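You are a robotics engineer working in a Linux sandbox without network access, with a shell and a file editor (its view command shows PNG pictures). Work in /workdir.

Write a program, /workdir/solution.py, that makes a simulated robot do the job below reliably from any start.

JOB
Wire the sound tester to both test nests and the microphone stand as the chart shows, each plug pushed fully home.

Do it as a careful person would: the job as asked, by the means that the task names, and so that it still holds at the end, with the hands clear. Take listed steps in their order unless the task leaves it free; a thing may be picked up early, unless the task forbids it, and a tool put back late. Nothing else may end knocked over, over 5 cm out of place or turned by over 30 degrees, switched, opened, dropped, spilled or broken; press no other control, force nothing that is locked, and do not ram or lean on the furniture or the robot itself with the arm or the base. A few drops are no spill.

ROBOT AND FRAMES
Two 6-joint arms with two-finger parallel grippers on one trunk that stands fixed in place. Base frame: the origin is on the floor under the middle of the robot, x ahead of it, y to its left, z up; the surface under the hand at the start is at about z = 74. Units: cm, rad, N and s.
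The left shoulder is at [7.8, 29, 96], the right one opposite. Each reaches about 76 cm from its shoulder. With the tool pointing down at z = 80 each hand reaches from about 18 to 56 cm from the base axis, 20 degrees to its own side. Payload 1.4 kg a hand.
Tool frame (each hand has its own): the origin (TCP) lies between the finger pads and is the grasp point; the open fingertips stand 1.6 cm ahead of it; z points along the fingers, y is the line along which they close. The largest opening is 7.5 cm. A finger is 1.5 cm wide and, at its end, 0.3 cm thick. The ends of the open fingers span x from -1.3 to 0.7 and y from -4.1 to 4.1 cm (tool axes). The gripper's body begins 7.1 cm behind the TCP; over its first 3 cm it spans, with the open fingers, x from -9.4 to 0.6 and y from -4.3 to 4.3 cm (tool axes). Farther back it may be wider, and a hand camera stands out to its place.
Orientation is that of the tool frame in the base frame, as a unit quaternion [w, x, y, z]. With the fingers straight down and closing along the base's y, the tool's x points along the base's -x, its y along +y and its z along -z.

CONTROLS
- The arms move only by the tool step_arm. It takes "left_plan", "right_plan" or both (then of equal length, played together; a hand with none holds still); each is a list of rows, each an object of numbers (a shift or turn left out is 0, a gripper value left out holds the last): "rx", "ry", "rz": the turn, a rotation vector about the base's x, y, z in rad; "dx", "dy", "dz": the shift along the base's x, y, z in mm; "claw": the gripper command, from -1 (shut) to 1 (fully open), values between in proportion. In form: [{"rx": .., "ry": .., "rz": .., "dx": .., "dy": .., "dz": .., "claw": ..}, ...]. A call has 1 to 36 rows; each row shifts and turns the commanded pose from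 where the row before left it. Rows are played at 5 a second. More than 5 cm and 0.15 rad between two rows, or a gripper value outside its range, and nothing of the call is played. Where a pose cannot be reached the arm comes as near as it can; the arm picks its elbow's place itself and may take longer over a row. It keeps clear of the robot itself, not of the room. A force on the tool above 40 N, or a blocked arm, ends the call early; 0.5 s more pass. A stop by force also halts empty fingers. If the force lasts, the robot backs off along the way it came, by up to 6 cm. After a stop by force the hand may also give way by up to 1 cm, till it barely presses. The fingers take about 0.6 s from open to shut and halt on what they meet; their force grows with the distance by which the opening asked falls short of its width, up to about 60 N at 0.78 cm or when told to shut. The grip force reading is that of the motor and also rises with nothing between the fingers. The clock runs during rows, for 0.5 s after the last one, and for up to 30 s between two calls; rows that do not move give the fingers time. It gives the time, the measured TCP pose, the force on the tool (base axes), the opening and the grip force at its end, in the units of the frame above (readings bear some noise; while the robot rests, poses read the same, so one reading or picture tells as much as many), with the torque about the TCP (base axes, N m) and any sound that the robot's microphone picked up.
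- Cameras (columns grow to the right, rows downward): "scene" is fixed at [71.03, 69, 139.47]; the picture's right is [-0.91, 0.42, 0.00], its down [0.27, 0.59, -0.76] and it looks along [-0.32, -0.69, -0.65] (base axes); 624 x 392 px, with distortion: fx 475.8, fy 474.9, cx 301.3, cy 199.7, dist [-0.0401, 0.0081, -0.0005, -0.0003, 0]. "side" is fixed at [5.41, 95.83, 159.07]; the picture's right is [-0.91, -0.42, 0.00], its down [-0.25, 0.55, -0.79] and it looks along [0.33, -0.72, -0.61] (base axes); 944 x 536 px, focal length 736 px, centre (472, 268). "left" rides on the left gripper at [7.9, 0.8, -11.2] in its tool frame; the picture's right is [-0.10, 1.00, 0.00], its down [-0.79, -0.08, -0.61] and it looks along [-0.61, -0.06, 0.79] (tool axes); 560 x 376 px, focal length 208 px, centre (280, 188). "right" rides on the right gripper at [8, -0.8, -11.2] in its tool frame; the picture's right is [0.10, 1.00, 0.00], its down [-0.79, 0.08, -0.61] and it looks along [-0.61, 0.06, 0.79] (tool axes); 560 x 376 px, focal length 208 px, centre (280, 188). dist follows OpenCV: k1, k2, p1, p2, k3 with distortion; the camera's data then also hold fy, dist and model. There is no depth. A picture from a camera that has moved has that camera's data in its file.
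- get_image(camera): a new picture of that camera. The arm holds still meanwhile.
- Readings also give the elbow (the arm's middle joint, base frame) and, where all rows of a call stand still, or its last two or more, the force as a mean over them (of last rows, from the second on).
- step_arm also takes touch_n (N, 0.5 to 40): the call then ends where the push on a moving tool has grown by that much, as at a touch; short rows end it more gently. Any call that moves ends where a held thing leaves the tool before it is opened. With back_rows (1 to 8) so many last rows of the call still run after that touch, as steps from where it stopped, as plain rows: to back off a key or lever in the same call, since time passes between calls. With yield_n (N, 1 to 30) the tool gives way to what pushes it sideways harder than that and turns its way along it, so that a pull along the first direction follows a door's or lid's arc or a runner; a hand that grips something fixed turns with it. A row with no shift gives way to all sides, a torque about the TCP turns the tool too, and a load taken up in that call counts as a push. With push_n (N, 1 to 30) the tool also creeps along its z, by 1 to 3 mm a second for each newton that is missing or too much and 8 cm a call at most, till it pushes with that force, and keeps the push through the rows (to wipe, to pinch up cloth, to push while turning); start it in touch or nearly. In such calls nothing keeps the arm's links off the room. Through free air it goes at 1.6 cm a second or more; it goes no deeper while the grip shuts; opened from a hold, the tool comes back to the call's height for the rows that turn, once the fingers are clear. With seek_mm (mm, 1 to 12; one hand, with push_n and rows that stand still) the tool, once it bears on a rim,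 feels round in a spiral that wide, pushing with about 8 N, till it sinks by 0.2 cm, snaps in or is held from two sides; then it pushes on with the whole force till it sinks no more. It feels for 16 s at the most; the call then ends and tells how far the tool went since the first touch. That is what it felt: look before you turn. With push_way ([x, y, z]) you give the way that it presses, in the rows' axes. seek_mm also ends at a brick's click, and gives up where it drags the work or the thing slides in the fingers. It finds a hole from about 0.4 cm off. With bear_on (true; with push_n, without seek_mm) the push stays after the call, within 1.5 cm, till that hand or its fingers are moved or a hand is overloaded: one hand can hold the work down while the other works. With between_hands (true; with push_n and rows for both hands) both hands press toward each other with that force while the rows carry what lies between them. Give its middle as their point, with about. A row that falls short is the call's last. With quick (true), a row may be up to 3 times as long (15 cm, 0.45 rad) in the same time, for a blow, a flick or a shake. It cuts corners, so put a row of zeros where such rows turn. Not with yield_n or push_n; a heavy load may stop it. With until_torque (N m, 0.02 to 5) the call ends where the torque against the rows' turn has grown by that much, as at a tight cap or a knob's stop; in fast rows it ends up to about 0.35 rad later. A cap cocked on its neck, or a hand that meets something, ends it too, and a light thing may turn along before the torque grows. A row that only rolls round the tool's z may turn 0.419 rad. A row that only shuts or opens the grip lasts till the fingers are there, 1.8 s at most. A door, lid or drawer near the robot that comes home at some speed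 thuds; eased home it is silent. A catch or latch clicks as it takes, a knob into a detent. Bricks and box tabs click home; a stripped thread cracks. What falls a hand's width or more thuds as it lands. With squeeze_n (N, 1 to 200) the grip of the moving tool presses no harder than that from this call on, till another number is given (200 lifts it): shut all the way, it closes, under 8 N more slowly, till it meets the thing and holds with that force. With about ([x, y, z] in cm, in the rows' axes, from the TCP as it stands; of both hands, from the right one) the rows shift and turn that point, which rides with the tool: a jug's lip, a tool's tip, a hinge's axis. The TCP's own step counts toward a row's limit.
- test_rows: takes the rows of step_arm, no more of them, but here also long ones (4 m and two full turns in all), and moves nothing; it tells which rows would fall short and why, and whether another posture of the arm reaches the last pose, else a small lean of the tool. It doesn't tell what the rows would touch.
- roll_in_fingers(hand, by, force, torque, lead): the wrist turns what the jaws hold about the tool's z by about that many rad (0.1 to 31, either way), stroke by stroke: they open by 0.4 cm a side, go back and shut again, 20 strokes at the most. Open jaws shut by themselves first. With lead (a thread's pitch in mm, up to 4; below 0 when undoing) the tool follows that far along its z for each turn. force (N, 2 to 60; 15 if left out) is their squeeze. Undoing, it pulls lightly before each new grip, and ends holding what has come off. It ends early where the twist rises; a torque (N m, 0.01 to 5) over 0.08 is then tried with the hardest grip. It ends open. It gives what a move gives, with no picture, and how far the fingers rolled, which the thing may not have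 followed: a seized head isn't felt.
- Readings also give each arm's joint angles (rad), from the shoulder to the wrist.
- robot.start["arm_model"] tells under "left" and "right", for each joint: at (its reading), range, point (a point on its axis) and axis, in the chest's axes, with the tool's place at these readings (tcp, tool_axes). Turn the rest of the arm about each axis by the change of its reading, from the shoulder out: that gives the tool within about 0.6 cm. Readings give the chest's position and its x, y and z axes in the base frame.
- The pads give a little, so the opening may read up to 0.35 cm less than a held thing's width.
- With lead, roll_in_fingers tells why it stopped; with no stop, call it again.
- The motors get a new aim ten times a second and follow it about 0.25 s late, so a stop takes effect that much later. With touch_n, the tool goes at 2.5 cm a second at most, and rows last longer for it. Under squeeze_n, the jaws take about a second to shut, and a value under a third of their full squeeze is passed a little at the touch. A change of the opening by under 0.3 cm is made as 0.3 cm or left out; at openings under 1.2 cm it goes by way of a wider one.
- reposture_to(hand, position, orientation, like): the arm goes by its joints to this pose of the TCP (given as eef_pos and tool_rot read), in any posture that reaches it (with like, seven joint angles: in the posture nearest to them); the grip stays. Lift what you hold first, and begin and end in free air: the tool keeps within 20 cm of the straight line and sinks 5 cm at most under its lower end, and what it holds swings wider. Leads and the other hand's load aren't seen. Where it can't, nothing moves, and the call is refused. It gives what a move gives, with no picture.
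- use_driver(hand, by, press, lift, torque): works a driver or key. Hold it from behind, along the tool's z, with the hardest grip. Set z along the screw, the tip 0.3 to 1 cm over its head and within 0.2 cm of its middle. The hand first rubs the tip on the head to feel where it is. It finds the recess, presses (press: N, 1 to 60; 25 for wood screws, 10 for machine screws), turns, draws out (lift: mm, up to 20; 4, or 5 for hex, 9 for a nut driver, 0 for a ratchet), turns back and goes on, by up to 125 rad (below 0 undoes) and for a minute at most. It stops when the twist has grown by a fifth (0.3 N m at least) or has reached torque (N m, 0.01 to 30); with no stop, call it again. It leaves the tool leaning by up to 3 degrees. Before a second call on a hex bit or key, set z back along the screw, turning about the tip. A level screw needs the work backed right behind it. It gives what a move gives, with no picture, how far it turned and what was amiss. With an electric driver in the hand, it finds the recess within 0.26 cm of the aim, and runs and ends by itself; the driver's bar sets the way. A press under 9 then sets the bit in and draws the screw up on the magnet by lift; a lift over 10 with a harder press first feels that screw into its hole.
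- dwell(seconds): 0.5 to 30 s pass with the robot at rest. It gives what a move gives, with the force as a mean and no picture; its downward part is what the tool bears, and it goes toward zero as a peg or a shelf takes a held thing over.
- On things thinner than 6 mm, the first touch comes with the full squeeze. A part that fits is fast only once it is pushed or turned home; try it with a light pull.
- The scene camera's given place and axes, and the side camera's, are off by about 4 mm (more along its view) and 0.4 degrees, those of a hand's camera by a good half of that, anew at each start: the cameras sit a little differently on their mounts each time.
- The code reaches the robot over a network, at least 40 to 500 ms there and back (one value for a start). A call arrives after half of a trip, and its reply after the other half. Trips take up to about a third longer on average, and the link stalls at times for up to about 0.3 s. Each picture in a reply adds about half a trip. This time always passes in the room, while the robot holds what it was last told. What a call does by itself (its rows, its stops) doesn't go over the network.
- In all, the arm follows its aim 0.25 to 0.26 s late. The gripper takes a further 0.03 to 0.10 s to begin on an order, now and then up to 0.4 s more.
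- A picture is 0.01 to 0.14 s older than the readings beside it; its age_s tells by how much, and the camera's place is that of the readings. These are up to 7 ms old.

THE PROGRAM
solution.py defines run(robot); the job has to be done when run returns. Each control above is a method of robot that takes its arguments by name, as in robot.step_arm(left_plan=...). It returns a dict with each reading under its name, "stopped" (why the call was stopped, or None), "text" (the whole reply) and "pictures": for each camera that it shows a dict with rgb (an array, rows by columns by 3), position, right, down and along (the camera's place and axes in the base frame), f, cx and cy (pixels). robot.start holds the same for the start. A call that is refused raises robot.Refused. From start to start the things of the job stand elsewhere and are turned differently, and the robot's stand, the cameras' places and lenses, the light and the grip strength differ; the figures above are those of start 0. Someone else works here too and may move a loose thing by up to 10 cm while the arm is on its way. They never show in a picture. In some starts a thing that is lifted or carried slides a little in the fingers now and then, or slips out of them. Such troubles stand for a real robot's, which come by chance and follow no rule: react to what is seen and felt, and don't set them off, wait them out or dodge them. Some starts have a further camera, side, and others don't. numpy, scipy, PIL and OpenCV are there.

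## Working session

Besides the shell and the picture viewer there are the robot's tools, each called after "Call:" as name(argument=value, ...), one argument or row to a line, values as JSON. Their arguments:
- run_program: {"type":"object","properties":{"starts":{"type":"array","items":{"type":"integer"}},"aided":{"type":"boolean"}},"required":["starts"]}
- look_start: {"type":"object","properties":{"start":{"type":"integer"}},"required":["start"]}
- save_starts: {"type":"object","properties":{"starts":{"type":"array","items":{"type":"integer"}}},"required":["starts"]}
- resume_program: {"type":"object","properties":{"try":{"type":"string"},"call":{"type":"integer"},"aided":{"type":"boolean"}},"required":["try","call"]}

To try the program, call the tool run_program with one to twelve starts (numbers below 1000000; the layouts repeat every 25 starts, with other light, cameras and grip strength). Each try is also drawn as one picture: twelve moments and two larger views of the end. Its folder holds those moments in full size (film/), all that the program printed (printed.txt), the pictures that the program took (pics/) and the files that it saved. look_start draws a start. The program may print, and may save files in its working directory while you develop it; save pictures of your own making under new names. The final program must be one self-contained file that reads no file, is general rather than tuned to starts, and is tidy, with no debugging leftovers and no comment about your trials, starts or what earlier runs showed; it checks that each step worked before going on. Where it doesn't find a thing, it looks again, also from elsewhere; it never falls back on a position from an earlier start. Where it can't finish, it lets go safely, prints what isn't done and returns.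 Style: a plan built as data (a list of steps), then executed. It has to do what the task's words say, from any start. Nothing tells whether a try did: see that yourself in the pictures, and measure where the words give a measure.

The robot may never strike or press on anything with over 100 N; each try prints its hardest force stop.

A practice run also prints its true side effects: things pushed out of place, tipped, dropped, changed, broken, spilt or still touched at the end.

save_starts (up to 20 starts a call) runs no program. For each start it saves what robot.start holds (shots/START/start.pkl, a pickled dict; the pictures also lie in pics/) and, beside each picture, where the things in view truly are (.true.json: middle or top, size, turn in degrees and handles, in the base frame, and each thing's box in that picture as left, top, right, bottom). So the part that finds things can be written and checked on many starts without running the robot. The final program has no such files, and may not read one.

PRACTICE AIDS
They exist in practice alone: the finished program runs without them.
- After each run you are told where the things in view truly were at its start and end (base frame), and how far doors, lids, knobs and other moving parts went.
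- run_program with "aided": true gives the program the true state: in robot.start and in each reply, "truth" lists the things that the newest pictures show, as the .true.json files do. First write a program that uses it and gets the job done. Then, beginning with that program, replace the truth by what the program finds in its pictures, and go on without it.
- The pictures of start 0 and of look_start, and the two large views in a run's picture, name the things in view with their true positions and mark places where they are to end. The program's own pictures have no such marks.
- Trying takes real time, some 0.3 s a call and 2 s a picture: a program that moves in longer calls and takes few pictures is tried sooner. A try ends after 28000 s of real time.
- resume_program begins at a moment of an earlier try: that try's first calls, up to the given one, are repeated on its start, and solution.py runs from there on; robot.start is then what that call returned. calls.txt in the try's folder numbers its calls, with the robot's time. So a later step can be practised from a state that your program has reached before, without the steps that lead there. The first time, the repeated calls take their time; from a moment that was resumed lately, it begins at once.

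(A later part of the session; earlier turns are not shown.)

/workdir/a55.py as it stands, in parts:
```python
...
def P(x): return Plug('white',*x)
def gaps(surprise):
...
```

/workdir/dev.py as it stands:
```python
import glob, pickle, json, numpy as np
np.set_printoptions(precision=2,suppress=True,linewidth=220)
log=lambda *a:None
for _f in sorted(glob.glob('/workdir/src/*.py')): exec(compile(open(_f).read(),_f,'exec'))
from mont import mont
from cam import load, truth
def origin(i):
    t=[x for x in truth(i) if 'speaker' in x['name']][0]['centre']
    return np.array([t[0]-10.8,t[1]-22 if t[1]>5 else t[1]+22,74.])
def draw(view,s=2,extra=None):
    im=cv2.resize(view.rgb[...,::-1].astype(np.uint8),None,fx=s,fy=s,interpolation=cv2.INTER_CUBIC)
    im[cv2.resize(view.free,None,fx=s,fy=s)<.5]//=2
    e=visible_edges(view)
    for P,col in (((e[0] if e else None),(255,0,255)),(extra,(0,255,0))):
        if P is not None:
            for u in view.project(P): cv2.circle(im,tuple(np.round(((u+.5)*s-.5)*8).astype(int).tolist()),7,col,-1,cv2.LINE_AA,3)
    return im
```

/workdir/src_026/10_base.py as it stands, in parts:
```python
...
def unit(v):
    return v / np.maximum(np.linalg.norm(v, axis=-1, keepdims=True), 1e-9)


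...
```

```bash
cd /workdir && cat src/50_motion.py src/58_insertion.py
```

```text
# ---------------------------------------------------------------- motion

OPEN = 2.4  # cm between the fingers on their way to a plug
STIFFNESS = np.array([80.0, 80, 80, 10, 10, 10]) * 100  # N cm per rad
PLAY = np.array([8.0, 15, 14, 15, 11, 11]) / 1000  # rad by which friction keeps a joint behind its command


def claw(opening):
    return float(np.clip(opening / 3.75 - 1, -1, 1))


def glide(arm, start, end, speed):
    """Poses from start to end, one for each row, easing in and out. Wide turns go the way that the joints can."""
    shift, spin = end[0] - start[0], turn_between(start[1], end[1])
    first, last = (arm.solve(*pose, arm.zero)[0] for pose in (start, end))
    wide = np.linalg.norm(spin) > 1.2
    angle = max(np.linalg.norm(spin), wide * np.abs(last - first).max())
    count = int(np.ceil(1.3 * max(np.linalg.norm(shift) / speed, angle / min(0.05 * speed, 0.13), 0.1)))
    shares = [t - 0.3 * np.sin(2 * np.pi * t) / (2 * np.pi) for t in np.arange(1, count + 1) / count]
    return [(start[0] + s * shift, arm.truly(first + s * (last - first))[1] if wide else turn(s * spin) @ start[1])
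            for s in shares]


class Rig:
    """Moves the arms in the station's frame, making up for their softness and friction."""

    def __init__(self, robot):
        self.robot = robot
        self.arms = [Arm(name, robot.start) for name in HANDS]
        self.heard = set()  # a plug snaps as it goes home, and pops as it comes out

    def listen(self, reply):
        self.heard |= {sound for sound in ("snap", "pop") if re.search("heard:.*" + sound, reply["text"])}

    def take(self, reply):
        self.listen(reply)
        for arm in self.arms:
            arm.take_reading(reply)

    def send(self, arm, rows, **options):
        for first in range(0, len(rows), 36):
            reply = self.robot.step_arm(**{arm.name + "_plan": rows[first:first + 36]}, **options)
            self.take(reply)
            if reply["stopped"]:
                arm.command = arm.as_read(arm.q)[:2]
                raise Stopped(reply["stopped"])

    def grip(self, arm, opening, squeeze=200):
        self.send(arm, [{"claw": claw(opening)}] + [{"dx": 0.0}] * 3, squeeze_n=squeeze)

    def take_hold(self, arm, held):
        self.grip(arm, 0)
        log('    shut %.2f' % arm.opening)  #D
        arm.held = held
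        arm.check_hold()

    def let_go(self, arm):
        arm.held = None
        self.grip(arm, OPEN)

    def play(self, arm, angles, opening=None):
        """Command these joint angles, one set a row, then let the arm settle."""
        rows = []
        for q in angles:
            p, R, _ = arm.as_read(np.clip(q, *arm.limits.T))
            shift, spin = p - arm.command[0], turn_between(arm.command[1], R)
            count = int(max(np.linalg.norm(shift) / 4.9, np.linalg.norm(spin) / 0.148)) + 1
            step = np.r_[10 * shift, spin] / count
            rows += [dict(zip(("dx", "dy", "dz", "rx", "ry", "rz"), step.tolist()))] * count
            arm.command = p, R
        if opening is not None:
            rows[0] = dict(rows[0], claw=claw(opening))
        self.send(arm, rows + [{"dx": 0.0}] * 2)

    def lead(self, arm, poses):
        """Commands that take the arm through the poses, the last aim, and which way each joint ends up going."""
        q, anchor, way, angles = arm.q, arm.q, np.zeros(6), []
        for p, R in poses:
            q = arm.solve(p, R, q)[0]
            moved = np.abs(q - anchor) > 0.002
            way, anchor = np.where(moved, np.sign(q - anchor), way), np.where(moved, q, anchor)
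            angles.append(q + arm.sag + way * PLAY)
        return angles, q, way

    def move(self, arm, *waypoints, speed=3.5, opening=None, within=None, free=True):
        """Go through the waypoints; with within, correct the last till it is met to so many cm."""
        for _ in range(5):
            stops = (arm.pose,) + waypoints
            poses = [pose for start, end in zip(stops, stops[1:]) for pose in glide(arm, start, end, speed)]
            angles, aim, way = self.lead(arm, poses)
            self.play(arm, angles, opening)
            SPY.misses.append((SPY.n, np.linalg.norm(arm.pose[0] - arm.truly(aim)[0]), arm.force, free))  #D
            if np.linalg.norm(arm.pose[0] - arm.truly(aim)[0]) > 2.5 or arm.force > 15:
                self.settle(arm)
                raise Stopped("something holds the hand back")
            if free:
                arm.sag = np.clip(arm.sag + 0.7 * (aim - arm.q) * np.abs(way), -0.08, 0.08)
            if within is None or np.linalg.norm(arm.pose[0] - waypoints[-1][0]) < within:
                break
            waypoints, opening = waypoints[-1:], None

    def back_out(self, arm):
        """Take the hand low onto the open bench, out from under any cable that arches over it."""
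        p, R = arm.pose
        self.move(arm, (np.r_[min(p[0], -8), p[1], max(p[2], 4.8)], R),
                  (np.r_[min(p[0], -16), p[1], 4.8], tool_axes(0, 0)), speed=2.5, free=False)

    def press(self, arm, poses, forces, point=np.zeros(3), way=-UP):
        """Go through the poses, one a row, pushing this way at a point of the tool with these forces."""
        angles = self.lead(arm, poses)[0]
        _, R, J = arm.truly(arm.q)
        give = J.T @ np.r_[way, np.cross(R @ point, way)] / STIFFNESS
        self.play(arm, [q + force * give for q, force in zip(angles, forces)])

    def settle(self, arm):
        """Make the arm's command the pose at which it stands."""
        p, R, _ = arm.as_read(arm.q)
        x, y, z, w = Rotation.from_matrix(R).as_quat().tolist()
        self.take(self.robot.reposture_to(hand=arm.name, position=p.tolist(), orientation=[w, x, y, z]))
        arm.command = p, R

    def picture(self, camera):
        reply = self.robot.get_image(camera=camera)
        self.listen(reply)
        return reply["pictures"][camera]

    def look(self, arm, loaded=False):
        view = arm.own_view(self.picture(arm.name))
        view.quality = arm.locate(view, loaded)
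        return view


# ---------------------------------------------------------------- plugging in

SLANT = np.radians(30)  # of a plug in the fingers: when it is upright, the hand and its camera then clear the bench
LEAST_SLANT = np.radians(25.5)
FINGER_BACK = np.array([-1.9, 0, 0.07])  # a point on the fingers' sloping back edge
OFF_FINGER_BACK = np.array([-0.749, 0, 0.663])
EDGE_PITCH = {"red": 0.38, "white": 0.3, "yellow": 0.05}  # of the hand, at which a slanted pin still clears the bench
STANDBY = (-6, 0, 4)  # the offset at which a plug is turned upright


class Socket:
    """An arm's work at a socket.

    Offsets are those of the held pin's tip from the socket: ahead in the arm's plane, aside, and up."""

    SHIFTS = np.arange(-1.0, 1.2, 0.025)
    AIMS = np.arange(-1.2, 1.21, 0.025)

    def __init__(self, rig, arm, name):
        self.rig, self.arm, self.name = rig, arm, name
        self.colour, self.place = SOCKETS[name][2], socket_place(name)
        self.bearing, self.edge = arm.bearing(self.place), self.place + [FRONT, 0, 0]
        self.axes = np.array([heading(self.bearing), heading(self.bearing + np.pi / 2), UP])
        self.home = -PIN_LENGTH[self.colour] * UP
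        self.picked = arm.held or self.slanted(0.9 * UP, SLANT)
        self.expect(self.picked)

    @property
    def snapped(self):
        return "snap" in self.rig.heard

    @property
    def has_slant(self):
        return -self.held.dip > LEAST_SLANT + 0.02

    def slanted(self, middle, slant):
        way = np.array([np.cos(slant), 0, np.sin(slant)])
        return Plug(self.colour, middle + way * BODY_LENGTH / 2, way)

    def expect(self, held):
        """Take this as the plug's pose in the tool's frame."""
        self.held = self.expected = held
        self.shift, self.corners = 0.0, [np.zeros(1)]  #D
        self.R = tool_axes(self.bearing, np.pi / 2 - max(-held.dip, LEAST_SLANT))

    def pose(self, offset, R=None):
        R = self.R if R is None else R
        return self.place + np.asarray(offset) @ self.axes - R @ self.held.tip, R

    def offset(self, pose=None):
        p, R = pose or self.arm.pose
        return self.axes @ (p + R @ self.held.tip - self.place)

    def over_edge(self, height, edge=None):
        """The pose with the backs of the fingers so high over a place on a box's front edge."""
        edge = self.edge if edge is None else edge
        for_reach = np.interp(np.linalg.norm(self.arm.from_shoulder(edge)), (46.3, 53.3), (0.05, 0.26))
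        R = tool_axes(0, max(EDGE_PITCH[self.colour], for_reach))
        return edge - R @ (FINGER_BACK + height * UP), R

    def in_reach(self):
        return self.arm.reaches(self.pose((0, 0, 1))) and self.arm.reaches(self.over_edge(3))

    def before_edge(self, gap, aside):
        return self.edge + [-gap, aside, 5], tool_axes(self.bearing / 2, 0.35)

    def true_pose(self, force=0.0):
        """A new view, and the tool's pose as it shows it, else as the joints do."""
        view = self.rig.look(self.arm, loaded=force > 0)
        self.arm.check_hold()
        p, R = self.arm.pose
        return view, self.arm.pose_in(view) if view.quality > PLACED else (p + UP * 0.025 * force, R)

    def look(self, force=0.0):
        """The offset, after allowing for how far the plug has slid along in the fingers."""
        view, pose = self.true_pose(force)
        if not force:
            evidence = rear_corners(view, self.arm.mount, self.expected, self.SHIFTS)
            self.shift, self.corners = self.SHIFTS[evidence.argmax()], [10 * evidence]  #D
            if evidence.max() > 0.6:
                self.held = replace(self.expected, nose=self.expected.at(self.SHIFTS[evidence.argmax()]))
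        log('      F%2d q%.2f' % (force, view.quality), 'seen', self.offset(pose), check_held(self, view))  #D
        return self.offset(pose)

    def tilted(self, edge, gap):
        """The picked plug's pose once the box's edge has lifted it, up to this place and gap under the fingers."""
        (x, _, depth), before = self.picked.middle, -self.picked.dip
        slant = 0.34 + 0.168 * depth - 0.087 * edge[2] + 0.12 * max(before, 0) - 0.4 * max(gap - 0.13, 0)
        depth = 0.65 + 0.68 * depth + 0.3 * before - 0.8 * PLUG_RADIUS[self.colour]
        return self.slanted(np.array([x, 0, depth]), max(slant, -self.held.dip))

    def tilt_on_edge(self, aside):
        """Tilt the plug in a light hold: the box's edge lifts its rear till the fingers land on the edge too.

        The hand comes from so far aside, which draws a loop of the cable from under the fingers."""
        self.rig.move(self.arm, self.before_edge(11, aside), *[self.before_edge(6, aside / 5)] * bool(aside),
                      self.over_edge(3.4), speed=2.5)
        self.true_pose()
        in_hand(self.rig, self.arm, self.held, 'before', self.edge, aside)  #D
        self.rig.move(self.arm, self.over_edge(2.5), speed=1, within=0.12)
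        self.rig.grip(self.arm, 0, squeeze=3)
        for heights, forces in ((np.linspace(2.2, -0.2, 13), np.linspace(0, 4, 13)), ([-0.2] * 3, [5, 6.5, 8])):
            self.rig.press(self.arm, [self.over_edge(height) for height in heights], forces, FINGER_BACK,
                           tool_axes(0, EDGE_PITCH[self.colour])[:, 2])
            p, R = self.true_pose(forces[-1])[1]
            edge = (self.edge - p) @ R
            gap = (edge - FINGER_BACK) @ OFF_FINGER_BACK
            held = self.tilted(edge, gap)
            in_hand(self.rig, self.arm, held, 'pressed', self.edge, gap)  #D
            landed = gap < 0.2 and (edge[2] < 0.3 or -held.dip > LEAST_SLANT)
            if landed:
                break
        self.rig.grip(self.arm, 0)
        self.expect(held)
        self.arm.held = held
        return landed or gap < 0.4 and self.has_slant

    def give_slant(self, lead, y, seated):
        """Tilt the plug at one edge after another till it has its slant; the lead lies at this y."""
        for trial in range(4):
            self.edge = next((edge for edge in lead.edges(self.name, seated)
                              if self.arm.reaches(self.over_edge(3, edge), 0.01)), self.edge)
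            tilted = self.tilt_on_edge(lead.sides(self.edge, y)[trial])
            if not (tilted and abs(self.edge - self.place)[1] < 1 and self.lift_off()):
                self.rig.back_out(self.arm)
            if tilted:
                return
            lead.blocked.append(self.edge)
        raise Setback("the plug won't tilt in the fingers")

    def lift_off(self):
        """Rise from the edge and lean the hand back in stages; False if a cable over the gripper holds it down."""
        try:
            self.rig.move(self.arm, self.over_edge(3.5), speed=1, free=False)
            for pose in glide(self.arm, self.arm.pose, self.pose(STANDBY), 2.5)[1:-2:2]:
                self.rig.move(self.arm, pose, speed=2.5, free=False)
        except Stopped:
            log('   TEXT hooked')  #D
            return False
        return True

    def approach(self):
        """Bring the plug upright over the socket."""
        if np.linalg.norm((self.offset() - STANDBY)[:2]) > 6:
            self.rig.move(self.arm, (self.place + [-15, 0, 5], tool_axes(self.bearing / 2, 0.35)), speed=2.5)
        self.rig.move(self.arm, self.pose(STANDBY), speed=2.5)
        self.look()
        in_hand(self.rig, self.arm, self.expected, 'after')  #D
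        self.rig.move(self.arm, self.pose((0, 0, 1.6)), speed=1.5)
        self.look()
        if (self.held.nose - FINGER[0]) @ self.held.way < 0.05:
            raise Setback("the plug is held too near its nose")

    def sweep(self, start, end):
        """Draw the pin over the box's top beside the socket, to clear away a cable that lies there."""
        self.rig.move(self.arm, self.pose((start, 0.8, 1.6)), self.pose((start, 0.8, 0.3)), speed=1)
        aheads = np.r_[start, np.linspace(start, end, 16)]
        self.rig.press(self.arm, [self.pose((ahead, 0.8, 0)) for ahead in aheads], 0.5 + 0 * aheads, self.held.tip)
        self.rig.move(self.arm, self.pose((end, 0.8, 3)), self.pose((0, 0, 3)), self.pose((0, 0, 1.6)), speed=1)
        self.look()

    def line_up(self, ahead):
        """Bring the tip just over the socket. Sideways it is moved by the wrist, as the first joint has play."""
        aside = self.offset()[1]
        self.rig.move(self.arm, self.pose((ahead, aside if abs(aside) < 0.4 else 0, 0.9)), speed=1)
        for _ in range(4):
            aside = self.look()[1]
            if abs(aside) < 0.06:
                break
            _, R, J = self.arm.truly(self.arm.q)
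            twists = np.c_[np.r_[-aside * self.axes[1], 0, 0, 0], np.r_[np.cross(R @ self.held.tip, UP), UP]]
            for_shift, for_turn = np.linalg.solve(J, twists)[0]
            self.R = turn(UP * np.clip(-for_shift / for_turn, -0.04, 0.04)) @ self.R
            self.rig.move(self.arm, self.pose((ahead, 0, self.offset()[2] - 0.1)))
        self.rig.move(self.arm, self.pose((ahead, self.offset()[1], 0.25)), speed=0.5)

    def push(self, offset, forces, rock=0.0):
        """Press at this offset with these forces in turn, then rock the plug about its tip by so many rad."""
        lean = 0.35 * np.clip((forces[-1] - 12) / 16, 0, 1)
        tilts = [np.array([min(rock, 0.03) * np.sin(3 * angle), rock * np.sin(angle), 0]) @ self.axes
                 for angle in np.arange(1, 12 * (rock > 0)) * np.pi / 6]
        poses = [self.pose(offset, turn(tilt) @ self.R) for tilt in [0 * UP] * len(forces) + tilts + [0 * UP]]
        try:
            self.rig.press(self.arm, poses, np.pad(forces, (0, len(tilts) + 1), "edge"), self.held.tip,
                           unit(lean * self.axes[0] - UP))
        except Stopped as stop:
            print(stop)

    def find_hole(self):
        """Set the tip down at the likeliest places in turn till it sinks in; gives the offset there."""
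        belief = np.exp(-0.5 * (self.AIMS / 0.18) ** 2) + 0.1 * np.exp(-0.5 * (self.AIMS / 0.45) ** 2)
        for _ in range(14):
            ahead = self.AIMS[ndimage.gaussian_filter1d(belief, 4).argmax()]
            self.line_up(ahead)
            offset = self.offset() * [0, 1, 0] + [ahead, 0, -0.2]
            log('     peck %.2f from' % ahead, self.offset())  #D
            self.push(offset, [0, 2, 4, 6])
            seen = self.look(6)
            if 0.1 < -seen[2] < 0.35:
                self.push(offset + [0, 0, -0.2], [8, 10], 0.025)
                seen = self.look(10)
            if -seen[2] >= 0.35:
                return np.r_[seen[0], self.offset()[1], seen[2]]
            belief = belief * (1 - 0.9 * np.exp(-((self.AIMS - seen[0]) / 0.16) ** 4 - (seen[1] / 0.16) ** 2))
            self.push(self.offset() * [1, 1, 0], [3, 0])
            self.rig.move(self.arm, self.pose(self.offset() * [1, 1, 0] + [0, 0, 1.3]), speed=0.7, free=False)
        raise Setback("the pin doesn't find the hole")

    def bear(self, offset, force, rock):
        """Push the plug down the hole at this offset, or pull it up; gives how far it went."""
        ahead, _, height = self.offset()
        self.push([(ahead + offset[0]) / 2, offset[1], height - 0.15 * np.sign(force)], [0.9 * force, force], rock)
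        log('      push %d' % force, self.offset(), (self.axes @ SPY.last[self.arm.name + '_force']).round())  #D
        return abs(height - self.offset()[2])

    def ease(self, offset, force):
        self.push(np.r_[offset[:2], self.offset()[2] + 0.015 * force], [0.6 * force, 0.3 * force, 0])

    def push_home(self, offset):
        """Push harder and harder till the plug snaps in, then rock it onto its seat."""
        force = 9
        for _ in range(20):
            sunk = self.bear(offset, force, np.interp(force, (12, 15, 21), (0, 0.035, 0.09)))
            if self.snapped or force > 29:
                break
            force += 3 * (sunk < 0.3)
        log('     snapped', self.snapped, force)  #D
        if self.snapped:
            force = np.clip(force, 18, 21)
            for share in (0.85, 1):
                self.bear(offset, share * force, 0.045)
        self.ease(offset, force)

    def draw_out(self):
        """Pull harder and harder till the plug comes up with the hand; False if it stays."""
        start = self.offset()
        for force in range(6, 34, 3):
            self.bear(start, -force, np.interp(force, (15, 21), (0, 0.06)))
            if self.offset()[2] > start[2] + 0.04 * force + 0.7:
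                self.rig.move(self.arm, self.pose((0, 0, 3)), speed=1, free=False)
                return self.arm.holds()
        self.ease(start, -force)
        return False

    def take_standing(self):
        """Take hold of the plug that stands in the socket."""
        self.expect(self.slanted(0.9 * UP, SLANT))
        for offset in ([-5, 0, 2], [-2.5, 0, 0.5]):
            self.rig.move(self.arm, self.pose(self.home + offset), speed=2, within=0.2)
            self.rig.look(self.arm)
        poses = glide(self.arm, self.arm.pose, self.pose(self.home + [0, 0, 0.1]), 0.7)
        self.rig.press(self.arm, poses, [0] * len(poses))
        self.rig.take_hold(self.arm, self.held)

    def leave(self):
        self.rig.let_go(self.arm)
        self.rig.move(self.arm, self.pose(self.offset() + [-5, 0, 2]), speed=1.5, free=False)

    def plug_in(self, failures):
        """Push the plug into the socket, after so many failures; False if it sticks without having snapped in."""
        if failures:
            self.sweep(*((2.2, -4.5) if failures % 2 else (-2.4, 3.2)))
        self.rig.heard.discard("snap")
        self.push_home(self.find_hole())
        if not self.snapped:
            if self.draw_out():
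                raise Setback("the plug doesn't snap in")
            self.leave()
            self.take_standing()
            self.push_home(self.offset())
        return self.snapped

    def unplug(self):
        heard = set(self.rig.heard)
        self.take_standing()
        if not self.draw_out():
            self.leave()
            self.take_standing()
            self.push_home(self.offset())
            self.leave()
            raise Setback("the plug doesn't come out")
        self.rig.heard = heard

    def retreat(self):
        self.leave()
        self.rig.move(self.arm, self.pose((-14, 0, 8), tool_axes(self.bearing, 0.5)))
```

```bash
cd /workdir && cat src/40_arm.py; cat a54.py a55.py res.py
```

```text
# ---------------------------------------------------------------- the arms

JOINTS = [0, 1, 3, 4, 5, 6]
FINGER = np.array([(0.56, 0, 1.6), (-0.5, 0, 1.6), (0.56, 0.3, 1.6), (-0.5, 0.3, 1.6), (0.56, 2.4, -5.2),
                   (0.6, 0, -7.1), (0.6, 2.5, -7.1), (-8.2, 0, -7.1), (-8.2, 2.5, -7.1),
                   (-2.4, 0.5, -0.5), (-4.1, 1.0, -2.5)])
FINGER_LINES = np.array([((0.55, 2.39, -5.16), (0.56, 0.735, -1.23)), ((0.56, 0.735, -1.23), (0.56, 0.25, 1.49)),
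                         ((-0.85, -0.02, 1.25), (-4.12, 0.165, -2.5))])
PALM = np.array(list(itertools.product(np.linspace(-9.4, 0.6, 4), (-4.3, 0, 4.3), (-7.1, -9.0, -11.0, -13.0))))
WRIST = np.array([-4.4, 0, -16.65])


def gripper_parts(opening):
    """Corners of the two fingers and of the palm, in the tool's frame."""
    return [(FINGER + [0, opening / 2, 0]) * [1, side, 1] for side in (-1, 1)] + [PALM]


class Arm:
    """One arm's kinematics: as its motors read them, and as they truly are in the station's frame."""

    def __init__(self, name, start):
        model, chest = start["arm_model"][name], np.array(start["chest position"])
        axes = np.array(start["chest axes"])
        self.name, self.side = name, 1 if name == "left" else -1
        self.zero, self.limits = np.array(model["at"])[JOINTS], np.array(model["range"])[JOINTS]
        self.pivots = chest + np.array(model["point"])[JOINTS] @ axes
        self.axes = unit(np.array(model["axis"])[JOINTS] @ axes)
        self.tool = chest + model["tcp"] @ axes, Rotation.from_matrix((model["tool_axes"] @ axes).T).as_matrix()
        self.take_reading(start)
        camera, (p, R, _) = View(start["pictures"][name]), self.as_read(self.q)
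        self.mount = self.given_mount = R.T @ (camera.p - p), R.T @ camera.R
        self.mount_quality = 0.3
        self.errors = np.zeros(10)  # of the six joints, then the base's place and heading in the station's frame
        self.doubt = np.diag([0.04] * 6 + [1.0, 1.0, 0.7, 0.01]) ** 2
        self.seen_at = self.q
        self.command = p, R
        self.sag = np.zeros(6)  # what the joints need on top of their aim to carry the arm
        self.held = None  # the plug in the fingers, in the tool's frame

    def take_reading(self, reply):
        w, *xyz = reply[self.name + "_tool_rot"]
        self.q = self.solve(np.array(reply[self.name + "_eef_pos"]), Rotation.from_quat([*xyz, w]).as_matrix(),
                            np.array(reply[self.name + "_joint angles"])[JOINTS], self.as_read)[0]
        self.opening, self.force = reply[self.name + "_opening"], np.linalg.norm(reply[self.name + "_force"])

    def holds(self):
        return self.held is not None and self.opening > 2 * PLUG_RADIUS[self.held.colour] - 0.4

    def check_hold(self):
        if not self.holds():
            raise Setback("there is no plug between the fingers")

    def as_read(self, q):
        """The tool's place, axes and Jacobian in the base frame."""
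        R, shift, pivots, axes = np.eye(3), np.zeros(3), [], []
        for pivot, axis, angle in zip(self.pivots, self.axes, q - self.zero):
            pivots.append(R @ pivot + shift)
            axes.append(R @ axis)
            R = R @ turn(axis * angle)
            shift = pivots[-1] - R @ pivot
        p = R @ self.tool[0] + shift
        return p, R @ self.tool[1], np.c_[np.cross(axes, p - pivots), axes].T

    def truly(self, q):
        """The tool's place, axes and Jacobian in the station's frame."""
        p, R, J = self.as_read(q + self.errors[:6])
        base = turn(UP * self.errors[9])
        return base @ p + self.errors[6:9], base @ R, np.r_[base @ J[:3], base @ J[3:]]

    @property
    def pose(self):
        return self.truly(self.q)[:2]

    def solve(self, p, R, q, model=None):
        """The joint angles that come nearest to a pose, and by how much they miss it."""
        scale, (low, high), best = np.repeat([1.0, 20.0], 3), self.limits.T, (q, np.inf)
        for _ in range(40):
            now_p, now_R, J = (model or self.truly)(q)
            miss, J = np.r_[p - now_p, turn_between(now_R, R)] * scale, J * scale[:, None]
            size = np.linalg.norm(miss)
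            gain, best = best[1] - size, (q, size) if size < best[1] else best
            if size < 0.003 or abs(gain) < 0.001 * size:
                break
            J[:, np.where(J.T @ miss < 0, q <= low, q >= high)] = 0
            step = np.linalg.solve(J.T @ J + (0.3 + 20 * size) * np.eye(6), J.T @ miss)
            q = np.clip(q + step / max(1, np.abs(step).max() / 0.4), low, high)
        return best

    def from_base(self, point):
        return turn(UP * self.errors[9]) @ point + self.errors[6:9]

    def from_shoulder(self, point):
        return (point - self.from_base(self.pivots[0]))[:2]

    def bearing(self, point):
        return np.arctan2(*self.from_shoulder(point)[::-1])

    def reaches(self, pose, margin=0.05):
        """Whether a pose lies within the joints' ranges, and not too far across in front of the trunk."""
        q, miss = self.solve(*pose, self.zero)
        across = -self.side * wrap(self.bearing(pose[0] + pose[1] @ WRIST) - self.errors[9])
        return miss < 0.05 and np.abs(q[:, None] - self.limits).min() > margin and across < 1.05 - margin

    def bulk(self, p, R, opening):
        """Points on the gripper, and on the wrist's motor, which stands out in the arm's plane."""
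        wrist = p + R @ WRIST
        aside = heading(self.bearing(wrist) + np.pi / 2)
        axis = unit(np.cross(R[:, 2], aside))
        motor = [wrist + s * axis + 3 * turn(axis * k * np.pi / 4) @ aside for s in (4, 7, 10) for k in range(8)]
        return np.r_[p + np.concatenate(gripper_parts(opening)) @ R.T, motor]

    def fit_mount(self, picture):
        """Find how the camera sits on the hand from the outline of the empty fingers; the best fit is kept."""
        view, shares = View(picture), np.linspace(0.15, 0.85, 10)[:, None, None]
        start, run = FINGER_LINES[:, 0] + [0, self.opening / 2, 0], FINGER_LINES[:, 1] - FINGER_LINES[:, 0]
        points, tangents = (np.concatenate([m * [1, side, 1] for side in (1, -1)]).reshape(-1, 3)
                            for m in (start + shares * run, unit(run) + 0 * shares))

        def mount(x):
            return self.given_mount[0] + x[:3], turn(x[3:]) @ self.given_mount[1]

        x = np.zeros(6)
        for reach in (12, 8, 5, 3, 2):
            view.p, view.R = mount(x)
            pixels, normals = across(view, points, tangents)
            offset, weights = find_edges(view, pixels, normals, reach)
            x, _, error = fit_edges(lambda x: view.project(points, *mount(x)), x, np.zeros(6),
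                                    np.diag(np.repeat([0.25, 0.003], 3) ** -2.0), pixels + offset[:, None] * normals,
                                    normals, weights, 0.35 * reach + 0.3)
        quality = np.mean((np.abs(error) < 0.5) * weights)
        if quality > self.mount_quality:
            self.mount, self.mount_quality = mount(x), quality

    def place_camera(self, view):
        p, R, _ = self.truly(self.q)
        view.p, view.R = p + R @ self.mount[0], R @ self.mount[1]

    def own_view(self, picture):
        """The hand's picture, placed in the station's frame, with the gripper masked out."""
        view = View(picture)
        R = view.R @ self.given_mount[1].T
        self.q = self.solve(view.p - R @ self.given_mount[0], R, self.q, self.as_read)[0]
        for part in gripper_parts(self.opening):
            hull = cv2.convexHull(view.project(part, *self.mount).astype(np.int32))
            cv2.fillConvexPoly(view.free, hull, 0)
        view.free = cv2.erode(view.free, np.ones((5, 5)))
        self.place_camera(view)
        return view

    def locate(self, view, loaded=False):
        """Place the view by the station in it, and learn the arm's errors from that unless a load bends it."""
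        drift = 0.002 ** 2 + 0.012 ** 2 * np.linalg.norm(self.q - self.seen_at) + 0.015 ** 2 * loaded
        doubt = self.doubt + np.diag([drift] * 6 + [0] * 4)
        p, _, J = self.truly(self.q)
        H = np.c_[J, np.eye(6)[:, :3], np.r_[np.cross(UP, p - self.errors[6:9]), UP]]
        before = H @ doubt @ H.T
        fits = []
        for reaches, by_colour in (((3, 2, 2), False), ((8, 5, 3, 2, 2), False), ((8, 5, 3, 2, 2), True)):
            self.place_camera(view)
            fits.append(register(view, p, before, reaches, by_colour) + (view.p, view.R))
            if len(fits) > 1 and max(fit[0] for fit in fits) > 0.7:
                break
        quality, change, after, view.p, view.R = max(fits, key=lambda fit: fit[0])
        if quality < PLACED:
            self.place_camera(view)
        elif not loaded:
            gain = doubt @ H.T @ np.linalg.inv(before)
            self.errors = self.errors + gain @ change
            self.doubt, self.seen_at = doubt - gain @ (before - after) @ gain.T, self.q
        return quality

    def pose_in(self, view):
        """The tool's pose as the view's place gives it."""
        R = view.R @ self.mount[1].T
        return view.p - R @ self.mount[0], R
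"labelled moves of white plugs between surveys -> tmp/moves.pkl"
from a53 import *
out=[]
for d in sorted(glob.glob('runs/01[1-9]_start*')+glob.glob('runs/02[36]_start*')):
    try: txt=open(d+'/out.txt').read(); K=pickle.load(open(d+'/keep.pkl','rb'))
    except: continue
    if 'n' not in K[0] or 'o' not in K[0]: continue
    S=[]; ev=''
    for l in txt.split('\n'):
        if l.startswith('== '): ev=l.split(' t=')[0][3:]
        if 'SETBACK' in l or 'hoist' in l: ev+=' !'
        if not(l.startswith('  survey') and ' #' in l): continue
        try: A=[P for k,P in parse(l) if k=='white']
        except: continue
        n=int(l.split(' #')[1].split()[0]); nv=int(l.split()[1]); ids={}
        for k in [k for k in K if k['n']<=n][-nv:]:
            W=[t for t in k['truth'] if 'white' in t['name']]
            if len(W)==6: ids={i:np.array(W[j]['centre'])-k['o'] for i,j in enumerate((1,2,4,5))}
        lab={}
        if ids and len(A)==2:
            for p in [p for P in A for p in P if p and p.score>0]:
                c=p.at(-1.3); i=min(ids,key=lambda i:np.linalg.norm((ids[i]-c)[:2]))
                if np.linalg.norm((ids[i]-c)[:2])<2.5: lab[i]=(p.nose,p.way,p.score)
            if len(lab)!=sum(map(len,A)): lab={}
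        S.append((n,lab,ev)); ev=''
    for (n0,a,_),(n1,b,ev) in zip(S,S[1:]):
        if a and b and set(b)<=set(a): out.append((d[5:],n1,ev,a,b))
pickle.dump(out,open('tmp/moves.pkl','wb')); print(len(out))
from a53 import *
M=pickle.load(open('tmp/moves.pkl','rb'))
def P(x): return Plug('white',*x)
def gaps(surprise):
  R=[]
  for d,n,ev,a,b in M:
    ids=sorted(b); leads=[Lead(CHART[3]),Lead(CHART[4])]
    for j,l in enumerate(leads): l.loose=[P(a[i]) for i in ids if i//2==j]
    k=len(leads[0].loose); best={}
    for perm in itertools.permutations(ids):
        cost=surprise(leads[0],[P(b[i]) for i in perm[:k]])+surprise(leads[1],[P(b[i]) for i in perm[k:]])
        right=len({i//2 for i in perm[:k]})==1 and len({i//2 for i in perm[k:]})==1 and (len(ids)!=2 or perm==tuple(ids))
        best[right]=min(best.get(right,99),cost)
    R.append((best[False]-best[True],d,n,ev,' | '.join(show([P(a[i]) for i in ids if i//2==j]) for j in (0,1)),' | '.join(show([P(b[i]) for i in ids if i//2==j]) for j in (0,1))))
  return sorted(R)
if __name__=='__main__':
  R=gaps(Lead.surprise)
  for r in R[:26]: print('%.1f %s %d %s: %s -> %s'%r)
  print(np.histogram([r[0] for r in R],[-9,0,1,2,3,4,5,6,8,99])[0],len({r[1] for r in R}))
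"res.py run start pic [tries]: build solution.py to resume at the advance whose log block has #pic; prints the call"
import sys,re,os,pickle
run,st,pic=sys.argv[1:4]; d='runs/%s_start%s'%(run,st); B=open(d+'/out.txt').read().split('== ')
i=[k for k,b in enumerate(B) if re.search(r'(roll|relocate).*#%s '%pic,b) or k and re.search(r'survey.*#%s '%pic,B[k-1])][0]
seated=[]
for b in B[1:i]:
    name=b.split('\n')[0].split(' t=')[0]
    if 'snapped True' in b: seated.append(name)
    if name.startswith('unplug') and 'pop' in b: seated.remove(name[7:])
n,last,line=re.findall(r'survey (\d+) .*? #(\d+) (.*)',B[i-1])[-1]
loose=[[None if p=='-' else tuple(map(float,re.match(r'\((.*)\)',p).group(1).split(','))) for p in l.split()[1:]] for l in line.split('|')]
T=open('exp/sweep.py').read(); a=T.index("        for lead in job.leads[:3]"); b=T.index("        for arm in job.arms: job.settle")
socket=B[i].split(' t=')[0]
T=T[:a]+'''        loose=%r
        for lead in job.leads:
            lead.seated=[s for s in %r if s in lead.sockets]
            lead.loose=[p and Plug(lead.colour,np.array([p[0],p[1],.6]),-heading(np.radians(p[2])),.9) for p in loose.pop(0)] if len(lead.seated)<2 else []
'''%(loose,seated)+T[b:]
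T=T.replace("partial(job.join, job.leads[3], False)","partial(job.join, [l for l in job.leads if %r in l.sockets][0], 2)"%socket)
if len(sys.argv)>4: T=T.replace("        for arm in job.arms: job.settle","        %s\n        for arm in job.arms: job.settle"%sys.argv[4])
os.system('./mk.sh d'); open('solution.py','a').write(T); print(d,'call',int(last)-1,socket,seated,loose)
```

```bash
cd /workdir && cat a53.py | head -40; python3 a55.py | cut -c1-230; cat > a56.py <<'E'
from a55 import *
D=[]
for d,n,ev,a,b in M:
    for i in b:
        o,w=P(a[i]),P(b[i]); v=w.middle-o.middle
        if np.linalg.norm(v)>1.0:
            m=unit(o.way+w.way); D.append((np.linalg.norm(v),v@m,np.cross(m,v)[2],v@w.way,np.cross(w.way,v)[2],np.degrees(np.arccos(np.clip(o.way@w.way,-1,1))),'!' in ev or len(a)==len(b),d,n))
print(len(D))
for r in sorted(D):
    if not r[6] and r[0]>2.5: print('%.1f | mean along %.1f aside %.1f | new along %.1f aside %.1f | turn %.0f %s %s %s'%r)
E
python3 a56.py | awk 'NR%2==1' | head -120
```

```text
from dev import *
import re,sys
def parse(line):
    out=[]
    for l in line.split(' #')[1].split(' ',1)[1].split('|') if ' ' in line.split(' #')[1].strip() else []:
        l=l.split(); c={'r':'red','w':'white','y':'yellow'}[l[0]]; P=[]
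        for p in l[1:]:
            m=re.match(r'\((.*)\)(.*)',p)
            if m: x,y,a=map(float,m.group(1).split(',')); P.append(Plug(c,np.array([x,y,.6]),-heading(np.radians(a)),float(m.group(2))))
            else: P.append(None)
        out.append((c,P))
    return out
def show(P): return ' '.join('-' if p is None else '(%.0f,%.0f,%d)'%(*p.nose[:2],np.degrees(np.arctan2(-p.way[1],-p.way[0]))) for p in P)
if __name__=='__main__':
 G=[]
 for d in sorted(glob.glob('runs/01[1-9]_start*')+glob.glob('runs/02[36]_start*')):
    try: L=[l for l in open(d+'/out.txt') if l.startswith('  survey') and ' #' in l]
    except: continue
    for a,b in zip(L,L[1:]):
        for c,idx in (('white',(3,4)),('red',(1,2))):
            try: A=[P for k,P in parse(a) if k==c]; B=[P for k,P in parse(b) if k==c]
            except: continue
            if len(A)!=2 or len(B)!=2 or not all(p and p.score>0 for P in B for p in P): continue
            flat=[p for P in B for p in P]; best={}
            leads=[Lead(CHART[i]) for i in idx]
            for keep0 in itertools.combinations(A[0],len(B[0])):
              for keep1 in itertools.combinations(A[1],len(B[1])):
                leads[0].loose,leads[1].loose=list(keep0),list(keep1)
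                for perm in itertools.permutations(range(len(flat))):
                    n=len(B[0]); cost=leads[0].surprise([flat[i] for i in perm[:n]])+leads[1].surprise([flat[i] for i in perm[n:]])
                    key=frozenset([frozenset(perm[:n]),frozenset(perm[n:])]) if len(flat)==4 else frozenset(perm[:n])
                    best[key]=min(best.get(key,99),cost)
            v=sorted(best.values())
            if len(v)<2: continue
            G.append(v[1]-v[0])
            if v[1]-v[0]<3: print(d[5:],b.split(' #')[1].split()[0],c[0],'gap %.1f'%(v[1]-v[0]),' | '.join(map(show,A)),'->',' | '.join(map(show,B)))
 print(len(G),np.histogram(G,[0,1,2,3,4,5,6,8,99])[0])
-2.4 026_start305 438 tester AUDIO 2: (-13,-4,8) | (-24,7,-14) (-26,2,-14) -> (-10,-1,6) | (-8,7,12) (-14,0,1)
-0.6 017_start55 509 tester AUDIO 2: (-13,-4,2) | (-24,7,-14) (-26,2,-14) -> (-11,-2,-2) | (-9,6,10) (-14,0,2)
0.7 016_start46 757 tester AUDIO 2 !: (-20,9,21) (-15,5,-149) | (-21,19,-62) (-20,1,29) -> (-20,9,22) (-17,4,25) | (-11,13,170) (-24,1,122)
0.8 019_start105 359 tester AUDIO 2: (-13,-4,4) | (-24,7,-14) (-26,2,-14) -> (-11,-2,-1) | (-12,5,0) (-15,-0,-6)
0.9 023_start213 484 tester AUDIO 2: (-23,8,-7) (-23,3,-6) | (-26,-9,19) -> (-19,7,-32) (-20,-0,21) | (-19,-3,7)
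0.9 017_start38 1096 nest 1 AUDIO: (-19,12,78) (-16,8,65) | (-20,3,-70) -> (-5,21,48) (-11,17,26) | (-17,7,-54)
1.1 016_start46 610 tester AUDIO 2 !: (-20,9,22) (-17,3,26) | (-22,7,-59) (-19,-3,59) -> (-20,9,21) (-15,5,-149) | (-21,19,-62) (-20,1,29)
2.0 017_start38 797 nest 2 AUDIO: (-23,8,-9) (-19,5,-14) | (-8,-7,38) -> (-20,7,-29) (-13,1,132) | (-16,-14,25)
2.2 017_start59 846 tester AUDIO 2 !: (-19,7,12) (-18,2,11) | (-29,2,16) (-27,-3,17) -> (-19,7,0) (-18,0,18) | (-6,-6,61) (-19,10,82)
2.5 016_start46 435 tester AUDIO 2 !: (-19,8,23) (-17,4,26) | (-24,6,-46) (-22,-6,13) -> (-20,8,25) (-17,4,26) | (-21,19,-91) (-20,-6,51)
2.6 016_start46 476 tester AUDIO 2 !: (-20,8,25) (-17,4,26) | (-21,19,-91) (-20,-6,51) -> (-20,8,25) (-17,4,26) | (-23,6,-13) (-19,-4,34)
2.8 016_start46 525 tester AUDIO 2 !: (-20,8,25) (-17,4,26) | (-23,6,-13) (-19,-4,34) -> (-20,9,23) (-17,3,26) | (-18,7,-92) (-21,-2,14)
2.9 017_start38 711 tester AUDIO 2 !: (-23,8,-7) (-22,3,-21) | (-8,-8,71) (-23,-3,59) -> (-23,8,-10) (-21,3,-2) | (-8,-7,80) (-24,0,66)
2.9 015_start13 297 tester AUDIO 2 !: (-23,8,-6) (-23,3,-6) | (-27,-4,18) (-26,-9,19) -> (-23,8,-16) (-21,3,-32) | (-16,-13,-8) (-22,-8,-14)
3.0 019_start113 503 tester AUDIO 2 !: (-23,8,-8) (-23,3,-7) | (-27,-4,18) (-26,-9,19) -> (-23,8,-14) (-21,3,-26) | (-16,-13,-8) (-21,-7,-18)
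3.0 011_start3 532 nest 1 AUDIO: (-22,3,-16) | (-20,1,-26) (-22,-4,-24) -> (-22,8,-29) | (-20,1,-22) (-22,-4,-24)
3.1 017_start38 487 tester AUDIO 2 !: (-23,8,-6) (-23,3,-6) | (-27,-4,18) (-26,-9,18) -> (-23,8,-10) (-21,3,-23) | (-17,-12,-10) (-21,-7,-17)
3.1 011_start3 511 nest 1 AUDIO: (-27,5,12) | (-20,1,-26) (-22,-4,-26) -> (-22,3,-16) | (-20,1,-26) (-22,-4,-24)
3.1 016_start38 416 tester AUDIO 2 !: (-23,8,-7) (-23,3,-7) | (-27,-4,18) (-26,-9,18) -> (-23,8,-11) (-22,2,-14) | (-16,-11,-21) (-23,-8,-8)
3.2 016_start46 821 tester AUDIO 1 !: (-20,9,21) (-17,4,26) | (-20,20,-101) (-23,2,128) -> (-10,4,-51) (-23,-1,-8) | (-20,20,-100) (-23,2,127)
3.4 016_start46 396 tester AUDIO 2 !: (-20,8,24) (-17,4,25) | (-19,-1,-31) (-22,-5,-29) -> (-19,8,23) (-17,4,26) | (-24,6,-46) (-22,-6,13)
3.4 019_start112 713 nest 2 AUDIO: (-19,9,-8) (-19,5,-8) | (-22,-2,0) -> (-19,10,-14) (-19,4,-20) | (-18,-16,38)
3.5 017_start32 383 tester AUDIO 2: (-26,12,-9) (-27,7,-9) | (-26,-4,10) (-25,-9,10) -> (-26,12,-9) (-27,7,-9) | (-21,20,-57) (-25,-9,34)
3.5 017_start38 648 tester AUDIO 2 !: (-23,8,-10) (-21,3,-23) | (-17,-12,-10) (-21,-7,-17) -> (-23,8,-7) (-22,3,-21) | (-8,-8,71) (-23,-3,59)
3.6 016_start32 719 tester AUDIO 2 !: (-26,12,-8) (-27,7,-8) | (-25,2,0) (-25,-9,10) -> (-26,12,-9) (-27,7,-9) | (-16,7,-93) (-20,-8,25)
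3.6 014_start3 338 nest 1 AUDIO: (-27,5,11) | (-20,1,-26) (-22,-4,-24) -> (-22,4,-16) | (-20,1,-25) (-22,-4,-25)
[  2   4   2   7  12  24  14 197 745] 98
290
2.7 | mean along -2.1 aside -1.8 | new along -2.0 aside -1.9 | turn 5 False 019_start105 359
2.8 | mean along -2.0 aside -1.9 | new along -1.9 aside -2.0 | turn 4 False 017_start55 509
2.8 | mean along -0.7 aside -2.7 | new along -1.2 aside -2.5 | turn 23 False 013_start19 326
2.8 | mean along -0.5 aside 2.8 | new along -0.2 aside 2.8 | turn 13 False 026_start301 383
3.0 | mean along -2.8 aside -1.0 | new along -2.8 aside -1.0 | turn 1 False 019_start117 330
3.1 | mean along -3.0 aside -0.7 | new along -3.1 aside -0.1 | turn 22 False 016_start38 468
3.1 | mean along -3.0 aside 1.0 | new along -3.1 aside 0.4 | turn 21 False 014_start22 353
3.3 | mean along -2.6 aside -2.1 | new along -2.3 aside -2.4 | turn 15 False 017_start38 757
3.7 | mean along -2.6 aside 2.7 | new along -1.9 aside 3.2 | turn 27 False 023_start213 484
3.9 | mean along -3.8 aside 0.8 | new along -3.7 aside 1.2 | turn 13 False 026_start315 439
4.1 | mean along -1.9 aside -3.6 | new along -2.5 aside -3.2 | turn 20 False 017_start54 447
4.1 | mean along -4.1 aside 0.3 | new along -4.1 aside -0.6 | turn 25 False 023_start213 484
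4.2 | mean along -3.3 aside -2.6 | new along -3.3 aside -2.6 | turn 2 False 026_start305 438
4.7 | mean along -4.2 aside -2.0 | new along -3.7 aside -2.9 | turn 26 False 015_start15 257
5.0 | mean along -5.0 aside 0.0 | new along -5.0 aside 0.1 | turn 1 False 023_start216 404
5.1 | mean along -4.9 aside -1.3 | new along -5.0 aside -0.8 | turn 11 False 026_start315 439
5.3 | mean along -5.0 aside 1.5 | new along -5.2 aside 0.3 | turn 27 False 014_start3 338
5.4 | mean along -5.3 aside -0.6 | new along -5.3 aside -0.8 | turn 4 False 026_start309 372
5.7 | mean along -5.1 aside 2.6 | new along -5.5 aside 1.2 | turn 28 False 011_start3 511
6.0 | mean along -5.9 aside -1.5 | new along -6.0 aside -1.0 | turn 8 False 015_start15 257
6.5 | mean along -6.4 aside 1.0 | new along -6.4 aside -1.0 | turn 35 False 019_start101 402
8.1 | mean along -6.9 aside -4.2 | new along -7.9 aside -1.7 | turn 38 False 016_start38 468
9.2 | mean along -9.2 aside -0.1 | new along -9.2 aside 0.3 | turn 5 False 017_start39 698
10.1 | mean along -9.9 aside -1.7 | new along -8.9 aside -4.8 | turn 38 False 017_start38 1096
11.4 | mean along -11.2 aside -2.0 | new along -10.5 aside 4.3 | turn 65 False 015_start13 343
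12.1 | mean along -12.1 aside 0.3 | new along -12.0 aside 2.0 | turn 16 False 017_start55 509
12.2 | mean along -12.2 aside 0.0 | new along -12.1 aside 1.6 | turn 15 False 019_start105 359
16.0 | mean along -16.0 aside -1.0 | new along -15.8 aside 2.7 | turn 26 False 026_start305 438
```

```bash
cd /workdir && cat > a57.py <<'E'
from a55 import *
def make(disc,wturn,extra,rel=2.5):
    def surprise(self, plugs):
        def rarity(*gaps):
            return np.log1p(sum(np.sum(np.square(gap)) for gap in gaps))
        def relation(a, b):
            axes = np.array([a.way, a.aside])
            return np.r_[axes @ (b.middle - a.middle), 3 * axes @ b.way]
        def drift(old,new):
            shift,way=new.middle-old.middle,unit(old.way+new.way)
            rest=shift-min(shift@way,0)*way
            return rarity(shift-disc*(shift-rest),wturn*(new.way-old.way))+extra*rarity(rest/2.5)
        moved=sum(drift(o,n) for o,n in zip(self.loose,plugs))
        if len(plugs)==2: moved=min(moved,rel+2*rarity(relation(*plugs)-relation(*self.loose)))
        return moved
    return surprise
for args in [(0,2,0),(0.7,2,0),(0,2,1),(0,2,2),(0.5,2,2),(0.7,2,2),(0.5,2,3),(0.5,2,2,99),(0,2,3,99)]:
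    R=gaps(make(*args))
    print(args,np.histogram([r[0] for r in R],[-99,-3,0,1,2,3,4,5,6,8,99])[0],['%.1f %s %d'%(r[0],r[1][9:],r[2]) for r in R[:7]])
E
python3 a57.py
```

```text
(0, 2, 0) [  0   2   4   2   7  12  24  14 197 745] ['-2.4 305 438', '-0.6 55 509', '0.7 46 757', '0.8 105 359', '0.9 213 484', '0.9 38 1096', '1.1 46 610']
(0.7, 2, 0) [  0   1   1   4  11  15  17  31 612 315] ['-2.0 46 757', '0.3 59 846', '1.1 46 610', '1.3 305 438', '1.8 55 509', '1.9 38 797', '2.1 213 484']
(0, 2, 1) [  0   2   2   1   2   5   7   7  22 959] ['-1.9 305 438', '-0.5 46 610', '0.1 46 757', '0.3 55 509', '1.7 105 359', '2.1 59 846', '2.5 213 484']
(0, 2, 2) [  0   1   1   1   1   5   5   4   7 982] ['-1.3 305 438', '0.6 46 610', '1.1 55 509', '2.6 105 359', '3.4 46 757', '3.6 38 797', '3.8 46 900']
(0.5, 2, 2) [  0   1   0   2   2   5   5   4   7 981] ['-0.1 46 610', '1.2 305 438', '1.6 46 757', '2.3 59 846', '2.9 46 900', '3.0 55 509', '3.1 105 359']
(0.7, 2, 2) [  0   1   2   0   4   1   7   4   5 983] ['-0.3 46 610', '0.5 59 846', '0.8 46 757', '2.5 46 900', '2.6 46 435', '2.8 305 438', '2.8 46 978']
(0.5, 2, 3) [  0   0   1   1   2   4   4   7   6 982] ['0.9 46 610', '1.6 305 438', '2.2 38 797', '2.5 46 435', '3.0 46 900', '3.2 59 846', '3.4 46 978']
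(0.5, 2, 2, 99) [  0   2   0   1   1   3   7   6   7 980] ['-2.4 46 757', '-0.3 59 846', '1.7 46 900', '2.6 305 438', '3.1 46 978', '3.5 46 525', '3.6 46 435']
(0, 2, 3, 99) [  0   2   0   0   2   1   4   3   9 986] ['-1.2 46 757', '-0.0 59 846', '2.5 46 900', '2.8 305 438', '3.8 46 978', '4.6 46 435', '4.7 46 525']
```

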